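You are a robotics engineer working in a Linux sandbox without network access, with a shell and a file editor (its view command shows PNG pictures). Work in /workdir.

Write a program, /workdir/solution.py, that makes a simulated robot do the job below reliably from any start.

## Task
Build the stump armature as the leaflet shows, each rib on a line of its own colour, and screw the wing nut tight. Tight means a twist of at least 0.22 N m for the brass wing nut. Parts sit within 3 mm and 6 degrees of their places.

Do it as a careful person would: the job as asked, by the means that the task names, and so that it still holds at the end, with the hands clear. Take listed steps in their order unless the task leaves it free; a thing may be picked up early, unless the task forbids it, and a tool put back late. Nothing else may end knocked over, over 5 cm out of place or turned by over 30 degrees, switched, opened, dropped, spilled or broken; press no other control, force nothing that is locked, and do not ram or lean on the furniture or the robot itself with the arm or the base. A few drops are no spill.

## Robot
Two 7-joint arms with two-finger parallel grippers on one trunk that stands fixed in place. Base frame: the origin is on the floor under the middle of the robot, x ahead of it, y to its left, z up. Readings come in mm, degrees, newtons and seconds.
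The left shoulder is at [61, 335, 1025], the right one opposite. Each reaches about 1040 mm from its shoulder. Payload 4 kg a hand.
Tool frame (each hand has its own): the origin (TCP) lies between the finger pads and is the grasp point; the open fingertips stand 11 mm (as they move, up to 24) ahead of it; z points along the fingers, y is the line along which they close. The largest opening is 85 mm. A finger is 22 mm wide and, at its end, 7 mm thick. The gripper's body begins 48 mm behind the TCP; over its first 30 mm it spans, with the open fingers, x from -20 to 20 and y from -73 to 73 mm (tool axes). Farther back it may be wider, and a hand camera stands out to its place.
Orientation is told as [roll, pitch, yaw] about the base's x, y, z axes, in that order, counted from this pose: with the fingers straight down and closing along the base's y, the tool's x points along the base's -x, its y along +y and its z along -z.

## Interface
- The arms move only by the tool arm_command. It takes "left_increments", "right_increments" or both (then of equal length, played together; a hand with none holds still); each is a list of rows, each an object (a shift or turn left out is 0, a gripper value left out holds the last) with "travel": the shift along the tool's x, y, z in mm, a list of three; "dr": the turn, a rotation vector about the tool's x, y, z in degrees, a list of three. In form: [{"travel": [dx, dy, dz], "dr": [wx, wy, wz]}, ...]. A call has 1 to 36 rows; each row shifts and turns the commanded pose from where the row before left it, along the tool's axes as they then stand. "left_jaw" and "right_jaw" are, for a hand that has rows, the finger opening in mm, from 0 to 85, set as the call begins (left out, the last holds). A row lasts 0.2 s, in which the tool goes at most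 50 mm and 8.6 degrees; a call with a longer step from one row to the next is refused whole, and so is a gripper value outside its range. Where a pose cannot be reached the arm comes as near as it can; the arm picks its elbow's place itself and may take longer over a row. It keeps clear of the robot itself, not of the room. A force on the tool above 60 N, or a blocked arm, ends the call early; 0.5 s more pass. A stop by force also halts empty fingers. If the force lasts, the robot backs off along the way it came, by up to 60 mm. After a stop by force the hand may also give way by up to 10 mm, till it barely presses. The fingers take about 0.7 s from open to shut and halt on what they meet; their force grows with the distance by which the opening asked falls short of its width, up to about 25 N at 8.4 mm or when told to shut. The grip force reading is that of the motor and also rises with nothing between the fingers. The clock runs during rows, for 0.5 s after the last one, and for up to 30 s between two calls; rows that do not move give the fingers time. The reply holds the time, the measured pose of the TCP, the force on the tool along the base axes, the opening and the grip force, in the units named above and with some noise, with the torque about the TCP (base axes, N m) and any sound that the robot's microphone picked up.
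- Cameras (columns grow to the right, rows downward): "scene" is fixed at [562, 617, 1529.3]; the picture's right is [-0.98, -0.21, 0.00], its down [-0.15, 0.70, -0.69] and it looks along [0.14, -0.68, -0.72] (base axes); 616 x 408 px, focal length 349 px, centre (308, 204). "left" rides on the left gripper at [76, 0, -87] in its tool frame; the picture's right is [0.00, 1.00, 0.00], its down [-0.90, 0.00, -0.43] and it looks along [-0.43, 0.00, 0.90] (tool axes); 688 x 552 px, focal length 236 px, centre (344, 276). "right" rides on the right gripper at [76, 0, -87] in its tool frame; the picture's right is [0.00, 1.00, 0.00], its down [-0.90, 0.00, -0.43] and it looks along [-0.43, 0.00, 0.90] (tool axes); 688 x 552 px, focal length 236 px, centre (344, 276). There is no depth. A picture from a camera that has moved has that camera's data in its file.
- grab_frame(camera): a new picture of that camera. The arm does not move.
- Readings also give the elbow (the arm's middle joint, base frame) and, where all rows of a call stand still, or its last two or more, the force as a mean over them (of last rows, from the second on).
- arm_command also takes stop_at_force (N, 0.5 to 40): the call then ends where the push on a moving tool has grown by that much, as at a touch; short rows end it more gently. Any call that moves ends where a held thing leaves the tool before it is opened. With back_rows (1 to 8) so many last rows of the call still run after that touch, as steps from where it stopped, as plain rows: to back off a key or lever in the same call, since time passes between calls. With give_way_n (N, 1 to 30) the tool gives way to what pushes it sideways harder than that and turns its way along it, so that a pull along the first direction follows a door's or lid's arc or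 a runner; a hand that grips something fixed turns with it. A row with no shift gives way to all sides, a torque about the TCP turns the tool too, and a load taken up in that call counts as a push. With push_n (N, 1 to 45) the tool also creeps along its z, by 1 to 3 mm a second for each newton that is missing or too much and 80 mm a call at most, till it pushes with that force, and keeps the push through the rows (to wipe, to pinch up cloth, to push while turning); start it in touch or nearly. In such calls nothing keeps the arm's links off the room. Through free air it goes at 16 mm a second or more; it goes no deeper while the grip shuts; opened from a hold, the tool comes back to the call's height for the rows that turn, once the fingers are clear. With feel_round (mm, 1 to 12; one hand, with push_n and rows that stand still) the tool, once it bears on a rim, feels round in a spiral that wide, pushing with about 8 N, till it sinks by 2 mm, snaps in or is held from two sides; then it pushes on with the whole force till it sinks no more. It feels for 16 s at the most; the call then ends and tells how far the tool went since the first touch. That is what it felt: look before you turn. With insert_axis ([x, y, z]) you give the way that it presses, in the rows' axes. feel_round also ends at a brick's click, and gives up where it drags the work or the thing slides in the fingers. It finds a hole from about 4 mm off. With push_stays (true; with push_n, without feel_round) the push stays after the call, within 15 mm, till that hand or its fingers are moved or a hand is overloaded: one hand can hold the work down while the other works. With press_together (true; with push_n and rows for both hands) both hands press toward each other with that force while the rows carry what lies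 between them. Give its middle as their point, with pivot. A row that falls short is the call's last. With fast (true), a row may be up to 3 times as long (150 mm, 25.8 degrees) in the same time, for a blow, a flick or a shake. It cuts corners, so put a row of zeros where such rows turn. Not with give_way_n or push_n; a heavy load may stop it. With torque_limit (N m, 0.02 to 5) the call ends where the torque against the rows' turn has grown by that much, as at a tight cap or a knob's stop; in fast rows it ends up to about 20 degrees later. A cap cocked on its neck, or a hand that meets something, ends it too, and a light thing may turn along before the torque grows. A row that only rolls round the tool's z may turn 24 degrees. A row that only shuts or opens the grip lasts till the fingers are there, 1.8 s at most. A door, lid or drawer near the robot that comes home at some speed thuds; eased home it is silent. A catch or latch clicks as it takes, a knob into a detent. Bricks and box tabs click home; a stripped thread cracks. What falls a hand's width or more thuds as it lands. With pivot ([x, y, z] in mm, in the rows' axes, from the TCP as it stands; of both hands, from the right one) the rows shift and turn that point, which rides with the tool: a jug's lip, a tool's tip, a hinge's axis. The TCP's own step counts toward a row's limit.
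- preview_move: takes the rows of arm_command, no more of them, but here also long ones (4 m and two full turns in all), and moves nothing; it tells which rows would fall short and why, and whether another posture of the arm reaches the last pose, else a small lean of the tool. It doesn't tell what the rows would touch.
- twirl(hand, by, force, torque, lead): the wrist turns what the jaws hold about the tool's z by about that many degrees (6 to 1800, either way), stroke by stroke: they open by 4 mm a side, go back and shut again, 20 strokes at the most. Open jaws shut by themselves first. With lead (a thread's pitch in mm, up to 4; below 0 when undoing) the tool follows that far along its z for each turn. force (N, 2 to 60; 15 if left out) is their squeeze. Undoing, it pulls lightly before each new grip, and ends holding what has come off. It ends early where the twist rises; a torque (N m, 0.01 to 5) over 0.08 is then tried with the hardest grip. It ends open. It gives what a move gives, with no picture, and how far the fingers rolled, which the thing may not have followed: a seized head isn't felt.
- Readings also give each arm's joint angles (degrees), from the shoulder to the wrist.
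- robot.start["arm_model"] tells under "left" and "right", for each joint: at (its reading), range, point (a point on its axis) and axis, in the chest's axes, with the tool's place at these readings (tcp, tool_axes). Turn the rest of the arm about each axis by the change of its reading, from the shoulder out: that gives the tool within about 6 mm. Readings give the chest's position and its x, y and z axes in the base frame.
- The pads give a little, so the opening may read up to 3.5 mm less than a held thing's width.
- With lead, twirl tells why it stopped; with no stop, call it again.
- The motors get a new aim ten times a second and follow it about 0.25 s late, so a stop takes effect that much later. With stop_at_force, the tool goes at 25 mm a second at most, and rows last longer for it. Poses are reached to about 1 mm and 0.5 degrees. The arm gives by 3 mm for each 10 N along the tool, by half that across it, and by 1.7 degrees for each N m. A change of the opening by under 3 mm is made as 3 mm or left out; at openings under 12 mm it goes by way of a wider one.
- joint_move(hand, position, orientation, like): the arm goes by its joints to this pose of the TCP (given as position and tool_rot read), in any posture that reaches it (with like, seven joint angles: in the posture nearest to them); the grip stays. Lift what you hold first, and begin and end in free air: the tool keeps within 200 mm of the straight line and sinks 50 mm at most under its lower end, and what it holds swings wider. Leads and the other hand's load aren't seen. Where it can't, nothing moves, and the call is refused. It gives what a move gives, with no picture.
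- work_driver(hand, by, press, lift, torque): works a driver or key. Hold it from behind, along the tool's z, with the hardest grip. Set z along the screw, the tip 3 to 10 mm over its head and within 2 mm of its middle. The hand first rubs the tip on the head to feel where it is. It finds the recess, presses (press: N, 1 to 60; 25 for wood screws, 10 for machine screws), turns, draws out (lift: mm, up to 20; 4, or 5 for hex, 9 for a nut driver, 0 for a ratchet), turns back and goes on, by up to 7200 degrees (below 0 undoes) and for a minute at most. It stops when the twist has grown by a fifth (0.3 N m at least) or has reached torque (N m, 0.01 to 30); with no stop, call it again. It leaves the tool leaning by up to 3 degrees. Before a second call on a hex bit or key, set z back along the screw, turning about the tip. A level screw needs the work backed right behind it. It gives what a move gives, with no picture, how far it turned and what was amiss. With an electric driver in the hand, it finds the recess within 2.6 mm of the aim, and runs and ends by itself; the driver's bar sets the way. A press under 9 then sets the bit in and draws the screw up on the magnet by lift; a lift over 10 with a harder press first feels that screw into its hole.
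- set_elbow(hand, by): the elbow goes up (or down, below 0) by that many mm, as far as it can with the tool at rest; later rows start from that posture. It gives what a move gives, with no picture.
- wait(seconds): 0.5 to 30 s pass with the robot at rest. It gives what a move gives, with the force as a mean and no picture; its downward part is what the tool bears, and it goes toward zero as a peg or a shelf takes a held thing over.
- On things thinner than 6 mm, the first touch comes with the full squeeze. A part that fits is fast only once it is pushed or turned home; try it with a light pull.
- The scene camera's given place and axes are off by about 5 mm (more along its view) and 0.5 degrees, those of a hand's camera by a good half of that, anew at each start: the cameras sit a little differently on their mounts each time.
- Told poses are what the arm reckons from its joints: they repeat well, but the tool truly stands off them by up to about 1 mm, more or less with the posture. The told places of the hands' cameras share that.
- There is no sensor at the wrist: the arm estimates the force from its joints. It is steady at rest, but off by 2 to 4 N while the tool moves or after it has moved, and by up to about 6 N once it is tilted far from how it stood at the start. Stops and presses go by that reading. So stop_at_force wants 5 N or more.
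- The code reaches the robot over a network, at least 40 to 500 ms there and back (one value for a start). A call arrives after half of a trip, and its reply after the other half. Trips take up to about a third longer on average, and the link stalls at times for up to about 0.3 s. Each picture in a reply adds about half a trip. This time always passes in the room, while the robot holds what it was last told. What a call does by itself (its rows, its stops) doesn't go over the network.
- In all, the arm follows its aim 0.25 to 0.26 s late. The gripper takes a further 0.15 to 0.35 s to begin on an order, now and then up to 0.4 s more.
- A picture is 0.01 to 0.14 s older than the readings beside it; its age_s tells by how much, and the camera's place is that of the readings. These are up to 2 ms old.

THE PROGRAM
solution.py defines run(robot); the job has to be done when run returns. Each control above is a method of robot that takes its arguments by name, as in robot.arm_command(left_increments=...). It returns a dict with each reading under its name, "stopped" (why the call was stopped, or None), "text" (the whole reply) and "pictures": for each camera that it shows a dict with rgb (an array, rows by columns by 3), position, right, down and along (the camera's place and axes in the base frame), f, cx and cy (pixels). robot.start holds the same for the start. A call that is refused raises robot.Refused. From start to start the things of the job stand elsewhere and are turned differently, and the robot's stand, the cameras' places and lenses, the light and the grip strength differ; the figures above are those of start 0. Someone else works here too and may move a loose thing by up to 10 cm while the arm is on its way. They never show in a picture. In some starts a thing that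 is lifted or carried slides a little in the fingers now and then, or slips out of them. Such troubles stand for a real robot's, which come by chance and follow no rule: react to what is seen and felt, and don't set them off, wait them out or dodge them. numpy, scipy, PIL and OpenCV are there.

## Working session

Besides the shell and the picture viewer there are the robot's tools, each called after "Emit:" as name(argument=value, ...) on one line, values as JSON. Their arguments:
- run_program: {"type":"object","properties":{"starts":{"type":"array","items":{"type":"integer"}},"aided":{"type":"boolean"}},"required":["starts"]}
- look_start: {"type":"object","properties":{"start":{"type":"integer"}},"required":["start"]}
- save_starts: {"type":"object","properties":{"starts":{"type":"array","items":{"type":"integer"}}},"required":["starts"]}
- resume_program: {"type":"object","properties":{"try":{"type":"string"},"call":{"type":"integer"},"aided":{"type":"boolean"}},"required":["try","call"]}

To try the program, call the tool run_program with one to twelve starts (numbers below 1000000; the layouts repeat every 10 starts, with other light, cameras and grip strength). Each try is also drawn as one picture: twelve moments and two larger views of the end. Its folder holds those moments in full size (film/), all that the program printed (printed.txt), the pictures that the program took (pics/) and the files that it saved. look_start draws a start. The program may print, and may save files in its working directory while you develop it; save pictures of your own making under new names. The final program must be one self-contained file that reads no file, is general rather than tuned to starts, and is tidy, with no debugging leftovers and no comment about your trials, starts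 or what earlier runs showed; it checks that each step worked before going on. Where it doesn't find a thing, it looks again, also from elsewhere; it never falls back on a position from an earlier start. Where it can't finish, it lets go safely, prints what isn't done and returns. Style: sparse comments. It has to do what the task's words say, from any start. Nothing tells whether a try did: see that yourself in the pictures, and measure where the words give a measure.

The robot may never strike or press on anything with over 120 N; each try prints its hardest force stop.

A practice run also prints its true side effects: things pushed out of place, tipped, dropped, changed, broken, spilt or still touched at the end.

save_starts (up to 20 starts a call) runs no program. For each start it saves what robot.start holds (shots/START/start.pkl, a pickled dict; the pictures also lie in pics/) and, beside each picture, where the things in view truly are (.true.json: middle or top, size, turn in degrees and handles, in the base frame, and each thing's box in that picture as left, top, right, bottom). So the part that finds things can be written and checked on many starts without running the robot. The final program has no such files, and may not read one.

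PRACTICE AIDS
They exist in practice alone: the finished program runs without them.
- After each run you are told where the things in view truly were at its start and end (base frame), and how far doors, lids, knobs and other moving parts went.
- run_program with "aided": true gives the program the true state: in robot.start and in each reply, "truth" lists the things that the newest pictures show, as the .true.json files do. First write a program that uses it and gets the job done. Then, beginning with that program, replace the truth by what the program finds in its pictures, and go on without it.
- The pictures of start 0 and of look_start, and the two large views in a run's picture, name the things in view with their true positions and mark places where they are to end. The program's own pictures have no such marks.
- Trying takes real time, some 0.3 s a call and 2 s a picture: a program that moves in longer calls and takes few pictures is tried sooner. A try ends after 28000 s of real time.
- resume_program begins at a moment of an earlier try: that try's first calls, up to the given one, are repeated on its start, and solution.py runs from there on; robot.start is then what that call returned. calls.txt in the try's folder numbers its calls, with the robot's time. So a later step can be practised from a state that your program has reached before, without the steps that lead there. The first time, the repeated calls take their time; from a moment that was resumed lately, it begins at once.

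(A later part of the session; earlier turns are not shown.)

```bash
cd /workdir && sed -n 1,480p src/j_job.py
```

```text
# ---------------------------------------------------------------- what is where

class Bench:
    """The two arms, and what they have seen: the base, the parts built on it and those that lie loose."""

    LOOKOUTS = {'left': [(620, 220, 10), (780, 240, 35), (620, 40, 25)],
                'right': [(560, -340, 10), (680, -410, 20), (620, -150, 25)]}
    AREAS = {'left': (505, 1000, -20, 470), 'right': (505, 900, -620, -200)}
    TOURS = {'left': [(620, 130), (790, 130), (620, 330), (790, 330), (780, -90), (570, -90)],
             'right': [(600, -300), (780, -300), (570, -90), (780, -90), (600, -500), (780, -500), (660, 70)]}
    KINDS = {'left': (SPACERS, LARGE_DISC, SMALL_DISC, CROWN), 'right': (WING_NUT, STUBS, *RIBS)}

    def __init__(self, robot):
        self.robot = robot
        self.left, self.right = Arm(robot, 'left'), Arm(robot, 'right')
        self.busy, self.base, self.slots, self.loose = self.right, None, [], []
        self.built = [Thing(kind, np.zeros(3), np.eye(3)) for kind in (BASE, POST)]

    def park(self, arm):
        p, R = np.array([500.0, 380 * arm.sign, 1060]), tool(0, 10)
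        if arm.aim[2] < 1040:
            arm.go(arm.eased(at(arm.aim, 1060), arm.aim_R))
        if self.base and norm(at(arm.aim - self.base.p, 0)) < 250:
            arm.go((arm.aim + p) / 2)
        arm.jump(p, R)

    def lookouts(self, arm):
        for x, y, tilt in self.LOOKOUTS[arm.side]:
            arm.travel(np.array([x, y, 1000.0]), tool(0, tilt), jaw=85)
            yield arm.look()

    def round_views(self, arm, p):
        """Views of a place from three sides, from as low as the things round it allow."""
        p = np.clip(p, [500, -620, 0], [850, 420, 1000])
        cloud, az, views = self.obstacles(p), arm.facing(p), []
        z = cloud[np.linalg.norm(at(p, 0) - cloud * [1, 1, 0], axis=1) < 240, 2].max(initial=max(p[2], TABLE + 70)) + 45
        for turn, reach in ((180, 100), (-70 * arm.sign, 85), (70 * arm.sign, 85)):
            eye = at(p, z) + reach * way(az + turn) - 45 * way(az)
            arm.travel(*arm.eased(eye, tool(az, 12)), z if views else 1000, jaw=85)
            views.append(arm.look())
        return views

    def learn_base(self, arm):
        """Find the base and, from several sides of it, how the camera sits on the hand."""
        for view in self.lookouts(arm):
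            if seen := spot_base(view):
                break
        else:
            raise Failed('the base was not found')
        (p, R), views, az = seen, [view], arm.facing(seen[0])
        for turn, tilt, back in ((-40 * arm.sign, 35, 70), (0, 25, 110), (40 * arm.sign, 45, 60)):
            arm.travel(at(p, 990) - back * way(az + turn), tool(az + turn, tilt))
            views.append(arm.look())
        p, R, _ = fit(LINES, views, at(p, DECK), R, [30, 30, 0, 0, 0, 30], (8, 5, 3, 2), arm=arm)
        p, R, met = fit(LINES, views, p, R, [30, 30, 2, 0, 0, 30], (8, 6, 4, 3, 2, 2), arm=arm, pads=True)
        if met < 0.6:
            raise Again('the base was not seen clearly')
        self.base = Thing(BASE, p, R)
        log('base', p, self.base.yaw, met, arm.mount)  #DEV
        self.note(arm, view, self.KINDS[arm.side])

    def sight(self, arm, view, *added):
        """Measure anew where the base stands, behind any part just added; False if the view doesn't show it."""
        view = view.past([arm.held.on(arm).cloud] if arm.held else [])
        body = Group([*self.built, *added], range(len(self.built)))

        def fitted(p, yaw):
            return fit(body, [view], at(p, DECK), rot('z', yaw), [5, 5, 1, 0, 0, 1.5], (6, 4, 3, 2, 2))

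        fits, yaw = [fitted(self.base.p, self.base.yaw)], self.base.yaw
        if fits[0][2] < 0.7:
            fits += [fitted(fits[0][0], yaw + turn) for turn in (-18, -12, -7, -3, 3, 7, 12, 18)]
            if seen := spot_base(view):
                fits.append(fitted(seen[0], yaw + wrap(azimuth(seen[1][:, 0]) - yaw, 120)))
        p, R, met = max(fits, key=lambda f: f[2])
        log('sight', p, p - self.base.p, wrap(azimuth(R[:, 0]) - self.base.yaw), met)  #DEV
        show(view, [(body, p, R)], 'sight %.2f' % met, centre=p + 70 * UP, size=260)  #DEV
        if met > 0.55:
            self.base = Thing(BASE, p, R)
        return met > 0.55

    def overlooks(self, arm, *added):
        """Views of the armature from above."""
        az = arm.facing(self.base.p)
        tilt = 55 if arm is self.left else 25
        for turn, back, z in ((0, 57, 985), (-25 * arm.sign, 130, 1030), (25 * arm.sign, 100, 1030)):
            z += 60 * bool(arm.held)
            arm.travel(at(self.base.p, z) - back * way(az + turn), tool(az + turn, tilt), z,
                       jaw=None if arm.held else 70)
            view = arm.look()
            if self.sight(arm, view, *added):
                yield view

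    def overlook(self, arm):
        if not (view := next(self.overlooks(arm), None)):
            raise Failed('the base was lost from sight')
        return view

    def inspect(self, arm, part, slack, outs=(0,)):
        """Where a part that was just built in is seen to be, and the view that shows it."""
        for view in self.overlooks(arm, part):
            if seen := self.measure(view, part, slack, outs):
                return seen, view
        arm.lose(part.on(self.base), 'is not in its place')

    def measure(self, view, part, slack, outs=(0,)):
        """Where a part is seen to be, in the frame of the base, or None; outs: how far out of place it may stand."""
        due, others = part.on(self.base), [t for t in self.built if t is not part]
        body = Group([t.within(part) for t in [part] + others], shown=[0])
        fits = [fit(body, [view], due.p + out * due.R[:, 0], due.R, slack, (5, 3, 2, 2), due.R) for out in outs]
        fits = [(p, R, met, view.tinted(part.kind, p, R)) for p, R, met in fits]
        p, R, met, tinted = max(fits, key=lambda f: f[2] + 0.5 * f[3] - norm(f[0] - due.p) / 300)
        log('placed', part.kind.name, due.R.T @ (p - due.p), due.R.T @ unspin(R @ due.R.T), met, 'tint', tinted)  #DEV
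        show(view, [(body, p, R)], 'placed %.2f' % met, centre=due.middle, size=120)  #DEV
        if met > 0.5 and (tinted > 0.6 or part.kind not in RIBS):
            return Thing(part.kind, p, R).within(self.base)

    def square(self, arm, view, rib):
        """Measure how far the parts on the rod, a new rib with them, are turned against the lines of the base."""
        if sum(t.kind in RIBS for t in self.built) > 4:  # From above, six ribs hide the lines.
            az = arm.facing(self.base.p)
            arm.travel(at(self.base.p, 930) - 180 * way(az), tool(az, 30))
            self.sight(arm, view := arm.look(), rib)
        base, things = self.base, self.built + [rib]
        lines, parts = (max((fit(Group(things, shown), [view], base.p, base.R @ rot('z', a), [0.5, 0.5, 0, 0, 0, 4],
                                 (4, 3, 2, 2)) for a in (0, -3, 3)), key=lambda f: f[2])[1]
                        for shown in ([0], range(2, len(self.built))))
        self.base = Thing(BASE, base.p, lines)
        self.turn_parts(azimuth(lines.T @ parts[:, 0]))
        log('square', wrap(self.base.yaw - base.yaw), self.skew, self.base.yaw)  #DEV
        show(view, [(Group(things, [0]), base.p, lines)], 'lines', centre=base.p, size=240)  #DEV

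    def turn_parts(self, by):
        self.built[2:] = [t.on(Thing(None, np.zeros(3), rot('z', by))) for t in self.built[2:]]

    @property
    def skew(self):
        return np.mean([wrap(t.yaw, 60) for t in self.built if t.kind.period == 60])

    def due(self, kind):
        return kind.count - sum(t.kind is kind for t in self.built)

    def note(self, arm, view, kinds):
        """Add the things of these kinds that stand in a view to the list of loose things."""
        area = self.AREAS[arm.side]
        seen = [thing for kind in kinds if kind not in RIBS for thing in spot(view, kind, area, TABLE)]
        if set(kinds) & set(RIBS):
            ribs = spot_rack(view, [kind for kind in RIBS if self.due(kind)], (*area[:3], self.base.p[1] - 115))
            seen += ribs
            self.slots += [rib for rib in ribs if all(norm(rib.p - slot.p) > 10 for slot in self.slots)]
        self.loose = seen + [old for old in self.loose if all(norm(old.middle - new.middle) > 15 for new in seen)]

    def hunt(self, arm, kind, lost):
        """Search for a thing that may lie any way, first where it was lost."""
        known = [t for t in self.loose + [t.on(self.base) for t in self.built] if t.kind.tint == kind.tint]
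        blanks = [t.p + (PAINTED if kind in RIBS else kind.paint) @ t.R.T for t in known]
        blanks += [self.base.p + P @ self.base.R.T for P in STRIPES if kind in RIBS]
        obstacles, enough = self.obstacles(self.base.p, reach=1e4), 0.95 if kind in RIBS else 1.15
        far = 1000 if kind is CROWN else 890

        def best(place, guesses, search):
            views = [view.past(blanks) for view in self.round_views(arm, place)]
            x0, x1, *sides = around(place, 170)
            guesses = guesses + (glimpse(views, kind, (max(x0, 495), min(x1, far), *sides)) if search else [])
            finds = [pin_down(views, guess, obstacles) for guess in guesses]
            for sure, t in finds: log('pinned', kind.name, t.middle, t.lean, sure); show(views[0], [(kind.shape, t.p, t.R)], 'hunt %.2f' % sure)  #DEV
            return max(((sure, t) for sure, t in finds
                        if t.middle[0] < far and all(norm(t.middle - other.middle) > 12 for other in known)),
                       key=lambda f: f[0], default=(0, None))

        finds = []
        places = [at(p, TABLE) for p in ([lost.middle] if lost else []) + self.TOURS[arm.side]]
        for n, place in enumerate(places):
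            first, rough = sure, thing = best(place, [lost] if lost and n == 0 else [], True)
            if sure > 0.65 and (sure < 1.2 or norm(at(thing.middle - place, 0)) > 50):
                sure, thing = best(rough.middle, [rough], False)
                if thing and norm(thing.middle - rough.middle) < 4:
                    sure = max(sure, first)
            finds.append((sure, thing))
            if sure > enough:
                break
        sure, thing = max(finds, key=lambda f: f[0])
        if sure < enough - 0.12:
            raise Failed(f'a {kind.name} is missing')
        thing.stray = True
        self.loose = [t for t in self.loose
                      if t.kind in RIBS or kind.shape.contains(t.within(thing).cloud).mean() < 0.02]
        return thing

    def find(self, arm, kind):
        """All the things of a kind that are still to be built in."""
        lost, arm.lost = arm.lost, None
        views = iter(()) if lost else self.lookouts(arm)
        while len(things := [t for t in self.loose if t.kind is kind]) < self.due(kind):
            if view := next(views, None):
                self.note(arm, view, [kind])
            else:
                found = self.hunt(arm, kind, lost)
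                self.loose.append(found)
        return things

    def obstacles(self, near, but=None, reach=280):
        things = [t for t in self.loose if t is not but] + [t.on(self.base) for t in self.built[1:]]
        cloud = np.concatenate([t.cloud for t in things] + [self.base.p + BOARD, SHELF]
                               + [slot.p + SLOT @ slot.R.T for slot in self.slots])
        return cloud[np.linalg.norm((cloud - near)[:, :2], axis=1) < reach]

    def barriers(self, near, but=None):
        """The obstacles for a hand that comes down from above, which cannot get under them either."""
        cloud = self.obstacles(near, but, 440)
        under = np.concatenate([(cloud - z * UP)[cloud[:, 2] > TABLE + z] for z in range(15, 180, 15)])
        return np.concatenate([cloud, under[np.unique(under // [6, 6, 15], axis=0, return_index=True)[1]]])

    def cost(self, arm, p, R, opening, obstacles):
        """How awkward a pose of the hand is, for the arm and for the things round it; from 100 on it won't do."""
        tips, body = headroom(p, R, opening)
        gap = min(clearance(p, R, opening, np.concatenate([obstacles, WALL, CABINET])), body - 2)
        tight = max(0, 12 - gap) ** 2 / 16 + max(0, 12 - clearance(p, R, opening, LEAFLET)) ** 2 / 4
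        missed = sum(norm(p - q + 20 * (R - Q)[:, 2]) < 12 and abs(R[:, 1] @ Q[:, 1]) > 0.9 for q, Q in arm.misses)
        return arm.strain(p, R) + tight + 100 * (min(gap, tips) < 1) + 60 * missed


# ---------------------------------------------------------------- taking and carrying

class Handler(Bench):
    def standing(self, arm, kind):
        """The things of a kind that stand ready; one that lies is stood up first, or left for last if hemmed in."""
        for _ in range(10):
            things = self.find(arm, kind)
            fallen = [t for t in things if t.lean > 20 and kind.holds]
            upright = [t for t in things if t not in fallen]
            if not any(self.stand_up(arm, thing) for thing in fallen):
                if upright:
                    return upright
                thing = next(t for t in self.loose if t.kind is kind)
                if not self.slew(arm, thing):
                    self.drag(arm, thing)
        raise Failed(f'a fallen {kind.name} could not be stood up')

    def choose(self, arm, kind, grasps):
        """The easiest of the grasps of any loose thing of a kind, as its cost, the thing and the hand's pose."""
        choices = []
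        for thing in self.standing(arm, kind):
            barriers = self.barriers(thing.p, thing)
            for p, R in grasps(thing):
                off = abs(wrap(azimuth(R[:, 0]) - arm.facing(p)))
                cost = self.cost(arm, p, R, kind.span + 13, barriers) + off / 60 + norm(p - self.base.p) / 15
                choices.append((cost - 50 * thing.stray, thing, p, R))
        return min(choices, key=lambda c: c[0])

    def hover(self, arm, p, R, opening, short):
        """Come down from above to just short of a pose, in a posture that suits it."""
        stop = p + short
        above = arm.eased(at(stop, max(stop[2], 915 if arm is self.left else 975)), R)
        arm.travel(*above, 985, jaw=opening)
        if norm(at(stop - self.base.p, 0)) > 190:
            arm.jump(*above)
        elif norm(arm.p - above[0]) > 6 or norm(unspin(arm.R @ above[1].T)) > 5:
            arm.go(above := arm.eased(at(stop, 1050), R))
            arm.jump(*above)
        if not arm.go((stop, R), step=20, stop_at_force=12):
            arm.go(above)
            arm.misses.append((p, R))
            raise Again('the hand met something on its way down')

    def fetch(self, arm, kind, grasps):
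        """Look closely at a thing of a kind, and take it."""
        _, thing, p, R = self.choose(arm, kind, grasps)
        log('fetch', kind.name, thing.p, azimuth(R[:, 0]), _)  #DEV
        if self.cost(arm, p, R, kind.span + 13, self.barriers(thing.p, thing)) > 100:
            if not self.stand_up(arm, thing):
                self.drag(arm, next(t for t in self.loose if t.kind is kind and norm(t.middle - thing.middle) < 9))
            raise Again(f'the {kind.name} had to be moved into the open')
        self.hover(arm, p, R, max(50, kind.span + 13), 38 * UP - 22 * R[:, 2])
        self.loose.remove(thing)
        if thing.lean < 1:
            view = arm.look()
            seen = spot(view, kind, around(thing.p, 10), thing.p[2], [thing.yaw] if kind in RIBS else None)
            if not seen and kind in RIBS and not thing.stray:
                self.slots, self.loose = [], [t for t in self.loose if t.stray or t.kind not in RIBS]
                raise Again('the rack is not where it was')
            if not seen:
                arm.lose(thing, 'is not where it was')
            thing, stray = seen[0], thing.stray
            show(view, [(kind.shape, thing.p, thing.R)], 'pre')  #DEV
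            if stray and kind is STUBS and bore_shows(view, thing):
                self.loose.append(thing.turned(thing.R @ FLIP))
                raise Again('a stub stands on its head')
        self.take(arm, thing, *min(grasps(thing), key=lambda g: norm(unspin(g[1] @ R.T))), kind.span)

    def take(self, arm, thing, p, R, span):
        up, opening = unit(UP - R[:, 1] * R[2, 1]), span + 13
        above = p + 30 * up
        arm.go(*[(at(above, arm.aim[2]), R)] * (norm(at(above - arm.aim, 0)) > 24), (above, R), jaw=opening)
        if not arm.go(p, stop_at_force=8) and norm(arm.p - p) < 3:
            arm.go(arm.p + up)
        reached = norm(arm.p - p) < 4.5
        if reached:
            with suppress(Again):
                arm.grip(0)
        if not reached or abs(arm.width - span) > 4.5:
            arm.grip(opening)
            arm.go(arm.aim + 50 * up)
            arm.misses.append((p, R))
            arm.lose(thing, 'was not gripped')
        offset = arm.R.T @ (thing.p - arm.p) * [1, 0, 1] + R.T @ (thing.p - p) * [0, 1, 0]
        arm.held, arm.taken = Thing(thing.kind, offset, R.T @ thing.R), thing

    def in_hand(self, arm, view):
        """See how the held thing sits in the fingers now."""
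        kind, was = arm.held.kind, arm.held.on(arm)
        pads = Thing(None, arm.p + 12 * arm.R[:, 2], rot('z', azimuth(arm.R[:, 1]) - 90))
        body, fits = Group([was.within(pads)]), []
        for drop in (0, 6, 12, 18):
            p, R, met = fit(body, [view], pads.p - drop * UP, pads.R, [1.5, 1, 20, 2, 10, 2], (6, 4, 3, 2, 2), pads.R)
            now = was.within(pads).on(Thing(None, p, R))
            fits.append((met + 0.5 * view.tinted(kind, now.p, now.R) + 0.05 * (drop == 0), met, now))
        _, met, now = max(fits, key=lambda f: f[0])
        log('held', kind.name, pads.R.T @ (now.p - was.p), pads.R.T @ unspin(now.R @ was.R.T), met, [int(f[0] * 100) for f in fits])  #DEV
        show(view, [(kind.shape, now.p, now.R)], 'held %.2f' % met, centre=arm.p, size=110)  #DEV
        if met > 0.5:
            arm.held = now.within(arm)

    def crossing(self, arm, p, R, rise=55, gap=12):
        """The two ends of a level way to over a pose, no higher than the things between ask."""
        obstacles = self.obstacles((arm.aim + p) / 2, reach=450)
        tree, load = cKDTree(obstacles), arm.held.cloud

        def room(q, Q):
            cloud = q + load @ Q.T
            return min(clearance(q, Q, arm.width, obstacles), *headroom(q, Q, arm.width),
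                       tree.query(cloud)[0].min(), cloud[:, 2].min() - TABLE)

        for z in arm.aim[2] + rise + np.arange(0, 250, 25):
            ends = arm.eased(at(arm.aim, z), arm.aim_R), arm.eased(at(p, z), R)
            if all(room(*pose) > gap for pose in arm.between(*ends[0], *ends[1], 20, 10)):
                break
        return ends

    def circle(self, arm, p, R, radial):
        """Carry round the armature, at the height of the pose, to that pose; radial: the hand turns along."""
        centre, stops = at(self.base.p, p[2]), []
        first, last = (arm.bearing(azimuth(q - centre), centre) for q in (arm.aim, p))
        ribs = [t.on(self.base).yaw for t in self.built if t.kind in RIBS]
        for a in np.linspace(first, last, int(abs(last - first) / 8) + 2)[:-1]:
            passing = min([abs(wrap(a - yaw)) for yaw in ribs] + [90])
            radius = max(norm(p - centre), np.interp(passing, [16, 45], [138, 100]) if radial else 140)
            stops.append(arm.eased(centre + radius * way(a), rot('z', (a - last) * radial) @ R))
        ends = self.crossing(arm, *stops[0], p[2] - arm.aim[2], 4)
        log('circle', ends[0][0][2] - p[2])  #DEV
        arm.go(arm.aim + 25 * UP, *ends, *stops, arm.eased(p, R), turn=8.4)

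    def holds(self, arm, thing, obstacles, places=()):
        """The ways to grip a thing as it lies, each as its cost, the hand's pose and the width between the pads."""
        body = thing.cloud
        for (point, across, span), side, tilt in product(places or thing.kind.holds, (1, -1), range(-60, 61, 15)):
            y, tip = side * thing.R @ across, tip_reach(span)
            up = unit(UP - y * y[2])
            R = np.array([np.cross(up, y), y, -up]).T @ rot('y', tilt)
            options = []
            for lift in np.arange(0, 14, 1.5) if abs(y[2]) < 0.8 else ():
                p = thing.p + thing.R @ point - (tip - 10) * R[:, 2] + lift * up
                on_pads, off_table = abs(lift * up @ R).max() < 10, headroom(p, R, span + 13)
                if on_pads and off_table[0] > 1.5 and off_table[1] > 4 and clearance(p, R, span + 13, body) > 1:
                    cost = self.cost(arm, p, R, span + 13, obstacles) + arm.strain(*arm.eased(p + 60 * UP, R)) / 2
                    options.append((cost + lift / 1.5 + 10 * abs(y[2]), p, R, span))
            yield from sorted(options, key=lambda o: o[0])[:1]

    def free_place(self, arm, near):
        """A bare part of the table, well within reach."""
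        tree = cKDTree(self.obstacles(near, reach=1e4)[:, :2])
        z = 1070 if arm.held else 1000
        arm.travel(np.array([520.0, 370 * arm.sign, z]), tool(0, 20), z, jaw=None if arm.held else 85)
        view = arm.look()
        patch, busy = grid(range(-55, 56, 4), range(-40, 41, 4), [0]), view.steep.max(0)

        def cost(p):
            clutter = np.mean(lookup(np.maximum(busy, 1 - view.free), view.project(p + patch), 1.0) > 0.5)
            return 200 * clutter + max(0, 110 - tree.query(p[:2])[0]) / 4 + norm(p - near) / 60

        return min(grid(range(575, 636, 20), range(*{'left': (200, 401, 20), 'right': (-560, -199, 20)}[arm.side]), [TABLE]), key=cost)

    def settings(self, arm, held, place, span):
        """The ways to set a held thing down at a place, on its foot or else on its side, with their costs."""
        kind, az, obstacles = held.kind, arm.facing(place), self.barriers(place)
        turns = [(abs(a) / 30 * (kind in RIBS), rot('z', az + a))
                 for a in (range(-90, 91, 15) if kind in RIBS else range(0, 360, 15))]
        turns += [(60 + 15 * (rot('z', a) @ rest)[0, 2], rot('z', az + a) @ rest @ rot('z', roll))
                  for rest in kind.rests for a in (0, 180) for roll in range(0, 360, kind.period or 30)]
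        for penalty, R in turns:
            low = (kind.shape.points @ R.T)[:, 2].min()
            goal, Q = Thing(kind, at(place - R @ kind.shape.middle, TABLE - low), R), R @ held.R.T
            p = goal.p - Q @ held.p
            if Q[2, 2] < 0.1 and abs(Q[2, 1]) < 0.1 and (fall := max(0, 1.5 - headroom(p, Q, span)[0])) < 8:
                cost = self.cost(arm, p + (fall + 0.1) * UP, Q, span + 13, obstacles)
                if (cost := cost + arm.strain(*arm.raised(p, Q)) / 2) < 100:
                    yield cost + penalty + 3 * Q[2, 2] + 2 * fall, goal

    def sort_ends(self, arm, stub):
        """A lying stub with its bored end as its foot, going by a close look at one end; None if there is no room."""
        obstacles, looks = self.barriers(stub.middle, stub), []
        for end, z in product((stub, stub.turned(stub.R @ FLIP)), range(60, 180, 20)):
            az = azimuth(end.R[:, 2])
            p, R = stub.middle + z * (way(az) + UP) - 10 * UP, tool(az, 0)
            if (cost := self.cost(arm, p, R, 85, obstacles)) < 100:
                looks.append((cost + z / 5 - 40 * end.R[2, 2], end, p, R))
        if not looks:
            return None
        _, end, p, R = min(looks, key=lambda look: look[0])
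        self.hover(arm, p, R, 85, 0)
        view = arm.look()
        self.loose.remove(stub)
        seen = nearby(view, end) or arm.lose(stub, 'is not where it was')
        self.loose.append(seen.turned(seen.R @ FLIP) if bore_shows(view, seen) else seen)
        return self.loose[-1]

    def stand_up(self, arm, fallen):
        """Set a fallen thing on its foot, or so that this can be done next; False if that is too awkward."""
        if fallen.kind is STUBS and 20 < fallen.lean < 160 and not (fallen := self.sort_ends(arm, fallen)):
            return False
        kind, obstacles, plans = fallen.kind, self.barriers(fallen.middle, fallen), []
        twins = [fallen] + [fallen.turned(fallen.R @ FLIP)] * (kind is SPACERS)
        holds = [(t, *hold) for t in twins for hold in self.holds(arm, t, obstacles) if hold[0] < 100]
        place = holds and self.free_place(arm, fallen.middle)
        for thing, cost, p, R, span in sorted(holds, key=lambda hold: hold[1]):
            if all(cost < plan[0] for plan in plans):
                plans += [(cost + more, thing, p, R, span, goal)
                          for more, goal in self.settings(arm, thing.within(Thing(None, p, R)), place, span)]
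        if not plans:
            return False
        cost, thing, p, R, span, goal = min(plans, key=lambda plan: plan[0])
        log('stand up', kind.name, thing.middle, thing.lean, 'cost', cost, p, R[:, 2], R[:, 0], 'to', goal.p, goal.yaw, goal.lean)  #DEV
        self.hover(arm, p, R, span + 13, 45 * UP)
        self.loose.remove(fallen)
        seen = nearby(arm.look(), thing) or arm.lose(thing, 'is not where it was')
        self.take(arm, seen, p + seen.p - thing.p, R, span)
        self.unhook(arm)
        self.set_down(arm, goal)
        return True

    def unhook(self, arm):
        """Draw what was just taken out from under anything that overhangs it."""
        obstacles, load = self.obstacles(arm.p), arm.held.on(arm).cloud
        tree = cKDTree(obstacles)

        def snags(shift):
            path = [k * shift + 3 * UP for k in (0.3, 0.6, 1)] + [shift + z * UP for z in range(8, 60, 6)]
            return norm(shift) / 3 + sum(np.sum(tree.query(load + d)[0] < 2.5)
                                         + 50 * (clearance(arm.p + d, arm.R, arm.width, obstacles) < 1) for d in path)

        shift = min([0 * UP] + [r * way(a) for r in (25, 50) for a in range(0, 360, 30)], key=snags)
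        log('unhook', shift, snags(0 * UP), snags(shift))  #DEV
        if shift.any():
            arm.go(arm.aim + 3 * UP, arm.aim + 3 * UP + shift, step=8)

    def slew(self, arm, rib):
        """Turn a flat rib on the table by shutting the fingers on it aslant; False if there is no room for that."""
        if rib.kind not in RIBS or abs(rib.R[2, 1]) < 0.99:
            return False
        plans = []
        for cost, p, R, span in self.holds(arm, rib, self.barriers(rib.middle, rib), SLANTS):
            turn = wrap(azimuth(R[:, 1]) - rib.yaw, 180)
            plans.append((cost + (rot('z', turn) @ (rib.middle - p) + p - rib.middle)[0], p, R, span, turn))
        cost, p, R, span, turn = min(plans, key=lambda plan: plan[0], default=[100] * 5)
        if cost > 80:
            return False
        log('drag slew', rib.middle, cost, p, R[:, 2], turn)  #DEV
        self.hover(arm, p, R, span + 13, 45 * UP)
        arm.go(p, stop_at_force=8)
        with suppress(Again):
            arm.grip(0)
        arm.go((arm.p, rot('z', turn / 2) @ R), turn=3, stop_at_force=12)
        arm.grip(span + 13)
        arm.go(arm.aim + 60 * UP)
        self.loose.remove(rib)
        arm.lost = rib
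        return True

    def drag(self, arm, thing):
```

```bash
cd /workdir && sed -n '481,$p' src/j_job.py
```

```text
        """Draw a thing that cannot be gripped into the open, under the fingertips."""
        obstacles, cloud, centre = self.barriers(thing.middle, thing), thing.cloud, thing.paint.mean(0)
        top = at(centre, cloud[np.argsort(np.linalg.norm((cloud - centre)[:, :2], axis=1))[:20], 2].max())
        tree = cKDTree(np.concatenate([obstacles, LEAFLET])[:, :2])
        obstacles = obstacles[obstacles[:, 2] > top[2] + 4]

        def room(shift):
            gaps = [np.minimum(tree.query((cloud + k * shift)[:, :2])[0], 30).mean() for k in (0.3, 0.6, 1)]
            return sum(gaps) - max(0, 530 - (cloud + shift)[:, 0].min()) - (centre + shift)[0] / 30

        def cost(R, shift=0):
            return self.cost(arm, top + shift - tip_reach(12) * R[:, 2], R, 12, obstacles) + 10 * R[2, 2]

        shifts = sorted((r * way(a) for r in (35, 60) for a in range(0, 360, 15)), key=room)[-12:]
        hands = sorted((tool(a, tilt) for a in range(0, 360, 15) for tilt in range(0, 51, 10)), key=cost)[:8]
        R, shift = min(product(hands, shifts), key=lambda plan: cost(plan[0]) + cost(*plan) - 3 * room(plan[1]))
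        log('drag', thing.kind.name, thing.middle, shift, R[:, 2], cost(R), cost(R, shift))  #DEV
        if cost(R) > 90:
            raise Failed(f'a {thing.kind.name} is out of reach')
        p = top - tip_reach(12) * R[:, 2]
        self.hover(arm, p, R, 12, 70 * UP)
        if arm.probe(p - 12 * UP, 5, 25):
            arm.go(arm.aim + shift, step=4, push_n=8)
        arm.go(arm.aim + 60 * UP)
        self.loose.remove(thing)
        arm.lost = Thing(thing.kind, thing.p + shift, thing.R)

    def set_down(self, arm, goal):
        """Carry low to over the goal, turn the hand there and put the thing down."""
        p, R = arm.holding(goal)
        arm.misses.append((p, R))
        ends = self.crossing(arm, p, rot('z', arm.facing(p) - arm.facing(arm.aim)) @ arm.aim_R)
        arm.go(*ends, arm.raised(p, ends[1][1]))
        arm.jump(*arm.raised(p, R))
        arm.go((p + 25 * UP, R), step=20, stop_at_force=12)
        if norm(arm.p - p) > 35 or norm(unspin(arm.R @ R.T)) > 8:
            raise Again('the hand did not get to where it was to let go')
        arm.misses.pop()
        if arm.probe(p - 10 * UP, 5, 35) and arm.p[2] > p[2] + 3:
            arm.probe(p - 10 * UP, 7, 35)
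        log('down', arm.held.on(arm).p - goal.p)  #DEV
        arm.grip(min(85, arm.width + 18))
        arm.go(arm.aim + 4 * UP - 35 * arm.aim_R[:, 2], arm.aim + 70 * UP - 50 * arm.aim_R[:, 2])
        goal.stray = True
        self.loose.append(goal)

    def put_back(self, arm):
        """Set what the hand holds where it was taken or, if that won't do, on a bare part of the table."""
        goal = arm.taken
        if goal.p[2] > RACK + 3 or self.cost(arm, *arm.holding(goal), arm.width + 13, self.barriers(goal.p)) > 55:
            settings = self.settings(arm, arm.held, self.free_place(arm, goal.p), arm.width)
            _, goal = min(settings, key=lambda setting: setting[0], default=(0, goal))
        self.set_down(arm, goal)


# ---------------------------------------------------------------- the steps

class Job(Handler):
    LEAN = 55

    def draw_near(self):
        """If the base stands where the hands cannot work all round it, draw it to a better place by its rod."""
        arm, base = self.left, self.base
        tree = cKDTree(np.concatenate([SHELF] + [t.cloud for t in self.loose])[:, :2])

        def cost(p):
            return max(0, norm((p - WORKPLACE)[:2]) - 30) + max(0, 150 - tree.query(p[:2])[0]) + norm(p - base.p) / 20

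        goal = min(WORKPLACE + grid(range(-60, 61, 10), range(-60, 61, 10), [0]), key=cost)
        log('draw', base.p, goal, cost(base.p), cost(goal))  #DEV
        if cost(base.p) < cost(goal) + 12:
            return
        az = arm.facing(base.p) + wrap(base.yaw + 30 - arm.facing(base.p), 60)
        p, R = base.p + 30 * UP - 12 * way(az), tool(az, self.LEAN)
        arm.travel(p + 70 * UP - 40 * way(az), R, 1000, jaw=60)
        if self.sight(arm, arm.look()) and norm(self.base.p - base.p) < 8:
            p = p + self.base.p - base.p
            if arm.go(p + 30 * UP, p, stop_at_force=10):
                arm.grip(0)
                arm.go(arm.aim + at(goal - self.base.p, 0) + 8 * way(azimuth(goal - self.base.p)), step=6)
                self.base = Thing(BASE, arm.p + self.base.p - p, self.base.R)
                arm.grip(60)
        arm.go(arm.aim + 70 * UP - 40 * way(az))
        self.overlook(arm)
        if cost(self.base.p) > cost(goal) + 25:
            raise Again('the base is not yet where it is to be')

    def hub_grasps(self, thing):
        for az in range(30, 390, 60) if thing.kind.period else range(0, 360, 10):
            for tilt in (self.LEAN, 40)[:1 + thing.stray]:
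                R = thing.R @ tool(az, tilt)
                if abs(wrap(azimuth(R[:, 0]) - self.left.facing(thing.p))) < 95 + 40 * thing.stray:
                    yield thing.p + thing.R @ ((thing.kind.floor + 24) * UP - 12 * way(az)), R

    def above_rod(self, arm, R, z):
        """The pose near the axes R that holds the thing upright over the rod, its flats turned to the rod's."""
        held = R @ arm.held.R
        held = spin(np.cross(held[:, 2], UP) * 57.3) @ held
        turn = wrap(self.base.yaw - azimuth(held[:, 0]), 60) if arm.held.kind.period == 60 else 0
        return arm.holding(Thing(arm.held.kind, at(self.base.p, z), rot('z', azimuth(held[:, 0]) + turn)))

    def over_rod(self, arm, R):
        """Bring the held thing low to the side of the base, then up and over the tip of the rod."""
        p, Q = self.above_rod(arm, R, TIP + 20)
        aside = p + [0, 160 * arm.sign, 0]
        arm.go(*self.crossing(arm, aside, Q), (aside, Q))
        self.line_up(arm, R)

    def line_up(self, arm, R):
        view = arm.look()
        self.in_hand(arm, view)
        if not self.sight(arm, view):
            self.overlook(arm)
        arm.go(self.above_rod(arm, R, TIP + 20))
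        self.in_hand(arm, arm.look())
        arm.settle(*self.above_rod(arm, R, TIP + 5))

    def stack(self, kind, level):
        arm, part = self.left, Thing(kind, level * UP, np.eye(3))
        self.fetch(arm, kind, self.hub_grasps)
        try:
            self.thread_on(arm, level)
        except Again:
            if arm.held or norm(at(arm.lost.p - self.base.p, 0)) > 15:
                raise
        arm.grip(kind.span + 20)
        arm.go(arm.aim + 6 * UP, arm.aim + 14 * UP - 45 * way(azimuth(arm.R[:, 0])))
        seen, _ = self.inspect(arm, part, [2, 2, 0, 0, 0, 10 * bool(kind.period)])
        arm.lost = None
        self.built.append(Thing(kind, part.p, seen.R))

    def thread_on(self, arm, level):
        R = tool(arm.facing(self.base.p), self.LEAN)
        self.over_rod(arm, R)
        for n in range(7):
            arm.probe(arm.aim - (arm.held.on(arm).p[2] - DECK - level + 8) * UP, 12, 16)
            short = arm.held.on(arm).p[2] - DECK - level
            log('seat', short, arm.held.on(arm).p - self.base.p)  #DEV
            if 2.5 < short < 20:
                self.in_hand(arm, arm.look())
                short = arm.held.on(arm).p[2] - DECK - level
            if short < 2.5:
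                return
            if n % 3 < 2:
                arm.feel(-UP, 12, 5)
            else:
                arm.go(arm.aim + (TIP + 20 - arm.held.on(arm).p[2]) * UP)
                self.line_up(arm, R)
        raise Again(f'the {arm.held.kind.name} did not go down the rod')

    def rib_grasps(self, rib):
        yield rib.p + rib.R @ [38, 0, 111], rib.R @ tool(0, 12)

    def slot(self, kind, line, r=24.0, z=0.0):
        """A rib in line with the slots, with its inner edge r from the rod and its foot z over the deck."""
        az = line + self.skew
        return Thing(kind, r * way(az) + z * UP, rot('z', az)).on(self.base)

    def push_in(self, arm, line, z):
        """Slide the held rib in, then rock the hand so that the foot gets home as well as the top."""
        goal = self.slot(arm.held.kind, line, 21, z)
        arm.probe(arm.holding(goal)[0], 7, 16)
        log('deck', z, 'in', arm.held.on(arm).within(goal).p + [21, 0, 0])  #DEV
        if arm.held.on(arm).within(goal).p[0] > 10:
            return False
        pads, turn = arm.aim + 12 * arm.aim_R[:, 2], spin(4 * goal.R[:, 1])
        arm.go((pads + turn @ (arm.aim - pads), turn @ arm.aim_R), turn=1.5)
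        return True

    def bring_rib(self, arm, kind, line):
        def pose(r, z):
            return arm.holding(self.slot(kind, line, r, z))

        def lower():
            """Let the rib down on the deck; it then seems to be this high over it."""
            arm.go(pose(60, 42))
            if not arm.probe(arm.aim - 54 * UP, 6, 54):
                raise Again('a rib did not meet the base')
            return arm.held.on(arm).p[2] - self.base.p[2]

        self.fetch(arm, kind, self.rib_grasps)
        self.circle(arm, *pose(62, 46), radial=True)
        gripped = arm.held
        for lift in (0.6, 1.3, 0.1, 0.6):
            self.sight(arm, arm.look())
            if (z := lower()) > 12 and arm.held is gripped:  # A rib that slides this far also swings its foot outward.
                log('slid', z)  #DEV
                arm.go(arm.aim + 40 * UP)
                arm.held = Thing(kind, np.array([22, 0, -z]), rot('y', -12)).on(gripped)
                z = lower()
            arm.settle(*pose(56, z + lift))
            if self.push_in(arm, line, z + lift):
                return
            arm.go(pose(62, z + lift), pose(62, 46))
        raise Again('a rib did not go into its slots')

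    def slide_in(self, kind, line):
        """Fit a rib and, by it, keep the parts on the lines: a little to the left, as the nut will drag them right."""
        arm = self.right
        if there := [t for t in self.find(arm, kind) if t.lean < 8 and norm(t.p - self.slot(kind, line, 30).p) < 20]:
            self.loose.remove(there[0])
        else:
            self.bring_rib(arm, kind, line)
        for tries in range(4, -1, -1):
            arm.grip(22)
            arm.go(arm.aim + 50 * UP)
            centre, due = self.base.p, self.slot(kind, line).within(self.base)
            seen, view = self.inspect(arm, due, [8, 3, 0, 1, 3, 3], range(0, 57, 7))
            self.square(arm, view, seen)
            r, turn = norm(seen.p), 0.4 - self.skew
            if r < 25.6 and abs(turn) < 1.4 or r < 27 and tries < 2:
                return self.built.append(self.slot(kind, line).within(self.base))
            if not tries:
                raise Failed('a rib would not go home')
            self.base, r = Thing(BASE, centre, self.base.R), max(24, r - 1)
            rib = self.slot(kind, line, r)
            p, R = next(self.rib_grasps(rib))
            arm.travel(p + 45 * UP, R, 975, jaw=22)
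            self.take(arm, rib, p, R, kind.span)
            self.turn_parts(turn)
            arm.go(arm.holding(self.slot(kind, line, r, 0.3)))
            self.push_in(arm, line, 0.3)

    def nut_grasps(self, nut):
        for az in (-90, 90):
            yield nut.p + 25 * nut.R[:, 2], nut.R @ tool(az, 0)

    def start_nut(self):
        arm = self.right
        self.fetch(arm, WING_NUT, self.nut_grasps)
        R = tool(arm.facing(self.base.p) + 100, 0)
        self.over_rod(arm, R)
        for _ in range(4):
            arm.probe(arm.aim - 18 * UP, 5, 18)
            if arm.held.on(arm).p[2] > TIP - 1.2:
                arm.feel(-UP, 6, 4)
            log('nut down', arm.held.on(arm).p - self.base.p)  #DEV
            arm.roll(180, 12)
            low = arm.p[2]
            if arm.probe(arm.aim + 10 * UP, 6) and arm.p[2] < low + 3:
                return arm.grip(56)
            arm.go(arm.aim + 20 * UP, self.above_rod(arm, R, TIP + 20))
            self.line_up(arm, R)
        raise Again('the wing nut did not take the thread')

    def tighten(self):
        """Half turns with the hub between the fingers, which bear on the wings; small steps once it is seated."""
        arm, twists, seated = self.right, [0], False
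        first, yaw = arm.facing(self.base.p) + 100, self.base.yaw

        def turned():
            return (first - azimuth(arm.aim_R[:, 0]) + 60) % 360 - 60

        def nudged():
            arm.roll(3, 1.5, rest=2)
            return arm.twist

        arm.settle(at(self.base.p, TIP + 23), tool(azimuth(arm.R[:, 0]) + 90, 0))
        arm.roll(3, 3, jaw=0)
        idle = [nudged() for _ in range(8)]
        for _ in range(70):
            if seated:
                twists.append(np.mean([nudged() for _ in range(4)]) - np.mean(idle))
                self.sight(arm, arm.look())
                log('twist', twists[-1], np.mean(idle), wrap(self.base.yaw - yaw))  #DEV
                twist, dragged = max(np.mean(twists[-2:]), twists[-1] - 0.15), wrap(yaw - self.base.yaw)
                if twist > (0.25 if dragged > 4 else 0.33) or dragged > 15:
                    break
                seated = twists[-1] > 0.1
            else:
                seated = not arm.roll(max(10, 180 - turned()), 9, jaw=0, torque_limit=0.3)
                idle += [arm.twist] * (not seated)
            if not 12 < arm.width < 30:
                raise Failed('the wing nut is not between the fingers')
            if turned() > (215 if seated else 170):
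                arm.roll(-186, 22, jaw=54, sink=0.6 * (arm.aim[2] > TIP + 16))
                if seated:
                    arm.roll(6, 3, jaw=0)
        else:
            raise Failed('the wing nut did not get tight')
        arm.grip(54)
        nut = Thing(WING_NUT, 154.5 * UP, rot('z', azimuth(arm.R[:, 0]) + 28 - self.base.yaw))
        if not (seen := self.measure(arm.look(), nut, [1, 1, 6, 0, 0, 20])) or seen.p[2] > 156.5:
            print('The wing nut is tight, but was not seen down on the cap.')
        arm.go(arm.aim + 30 * UP)
        self.built.append(seen or nut)
        view = self.overlook(arm)
        self.built = [t.kind in RIBS and self.measure(view, t, [2, 4, 0, 1, 1, 4]) or t for t in self.built]

    def push_on(self, n):
        arm, rib = self.right, [t for t in self.built if t.kind is BLUE_RIB][n]

        def seat():
            return Thing(STUBS, PIN_FOOT, PIN_AXES).on(rib.on(self.base))

        def grasps(tilt, stub):
            for turn in range(0, 360, 15):
                R = stub.R @ tool(turn, tilt)
                yield stub.p + 32 * stub.R[:, 2] - 10 * R[:, 2], R

        def best(tilt):
            cost, R = min(((self.cost(arm, p, R, 30, obstacles) + arm.strain(p + 30 * axis, R), R)
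                           for p, R in grasps(tilt, seat())), key=lambda c: c[0])
            return cost + self.choose(arm, STUBS, lambda stub: grasps(tilt, stub))[0], tilt, R

        def stub(out):
            turned = R @ arm.held.R
            return arm.holding(Thing(STUBS, seat().p + out * axis, spin(np.cross(turned[:, 2], axis) * 57.3) @ turned))

        def short():
            log('stub in', arm.held.on(arm).within(seat()).p)  #DEV
            return (arm.held.on(arm).p - seat().p) @ axis

        axis, obstacles = seat().R[:, 2], self.obstacles(seat().p)
        cost, tilt, R = min(map(best, range(0, 61, 10)), key=lambda c: c[0])
        log('stub plan', cost, tilt, azimuth(R[:, 0]), R[:, 2])  #DEV
        self.fetch(arm, STUBS, lambda stub: grasps(tilt, stub))
        self.circle(arm, *stub(48), radial=False)
        for _ in range(4):
            view = arm.look()
            self.in_hand(arm, view)
            self.sight(arm, view)
            arm.settle(*stub(25))
            arm.probe(stub(-6)[0], 8, 31)
            if short() > 14:
                arm.feel(-axis, 10, 4)
            if 1.5 < short() < 14:
                arm.probe(arm.aim - (short() + 6) * axis, 16, 20)
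            if short() < 3.5:
                break
            arm.go(arm.aim + (48 - short()) * axis)
        else:
            raise Again('a stub did not go onto its pin')
        arm.grip(32)
        arm.go(arm.aim - 40 * arm.aim_R[:, 2])
        self.built.append(self.inspect(arm, seat().within(self.base), [3, 3, 10, 3, 3, 0])[0])

    def steps(self):
        for arm in (self.right, self.left):
            yield arm, self.learn_base, arm
        yield self.left, self.draw_near
        for level, disc in ((0, LARGE_DISC), (44, SMALL_DISC), (88, SMALL_DISC)):
            yield self.left, self.stack, SPACERS, level
            yield self.left, self.stack, disc, level + 20
        side = self.right.bearing(-70, self.base.p)
        for kind, first in zip(RIBS, (0, 60)):
            for line in sorted(range(first, 360, 120),
                               key=lambda a: -abs(self.right.bearing(self.base.yaw + a, self.base.p) - side)):
                yield self.right, self.slide_in, kind, line
        yield self.left, self.stack, CROWN, 124
        yield self.right, self.start_nut
        yield self.right, self.tighten
        for n in range(3):
            yield self.right, self.push_on, n

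    def attempt(self, step, *args):
        for _ in range(10):
            try:
                if 'blocked' in (self.busy.stopped or ''):
                    self.busy.raise_elbow()
                    self.park(self.busy)
                if self.busy.held:
                    self.put_back(self.busy)
                return step(*args)
            except Again as trouble:
                log('AGAIN', trouble)  #DEV
                print(f'Trying again: {trouble}.')
        raise Failed('a step kept going wrong')

    def build(self):
        resume(self) or [self.park(arm) for arm in (self.left, self.right)]  #DEV
#FIN        self.park(self.left)
#FIN        self.park(self.right)
        for n, (arm, step, *args) in enumerate(self.steps()):  #DEV
#FIN        for arm, step, *args in self.steps():
            if skip(self, n): continue  #DEV
            if arm is not self.busy:
                self.park(self.busy)
                self.busy = arm
                if step != self.learn_base:
                    self.overlook(arm)
            self.attempt(step, *args)
        self.park(self.busy)

    def give_up(self, trouble):
        """Tell what is left to do, put back what the hand holds and get clear."""
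        arm, kinds = self.busy, [*self.KINDS['left'], *self.KINDS['right']]
        left = [f'{self.due(kind)} x {kind.name}' for kind in kinds if self.due(kind)]
        print(f'Stopped: {trouble}. Not built in: {", ".join(left) or "nothing"}.')
        with suppress(Failed, self.robot.Refused):
            if arm.held:
                self.put_back(arm)
        with suppress(Failed, self.robot.Refused):
            arm.grip(min(85, arm.width + 20))
            self.park(arm)


def run(robot):
    job = Job(robot)
    try:
        job.build()
    except (ValueError, TypeError, AttributeError, IndexError, KeyError, NameError):  #DEV
        import traceback; traceback.print_exc(file=_LOG); print('BUG')  #DEV
    except (Failed, robot.Refused) as trouble:
        import traceback; traceback.print_exc(file=_LOG)  #DEV
        job.give_up(trouble)
    finally:  #DEV
        dump()  #DEV
```

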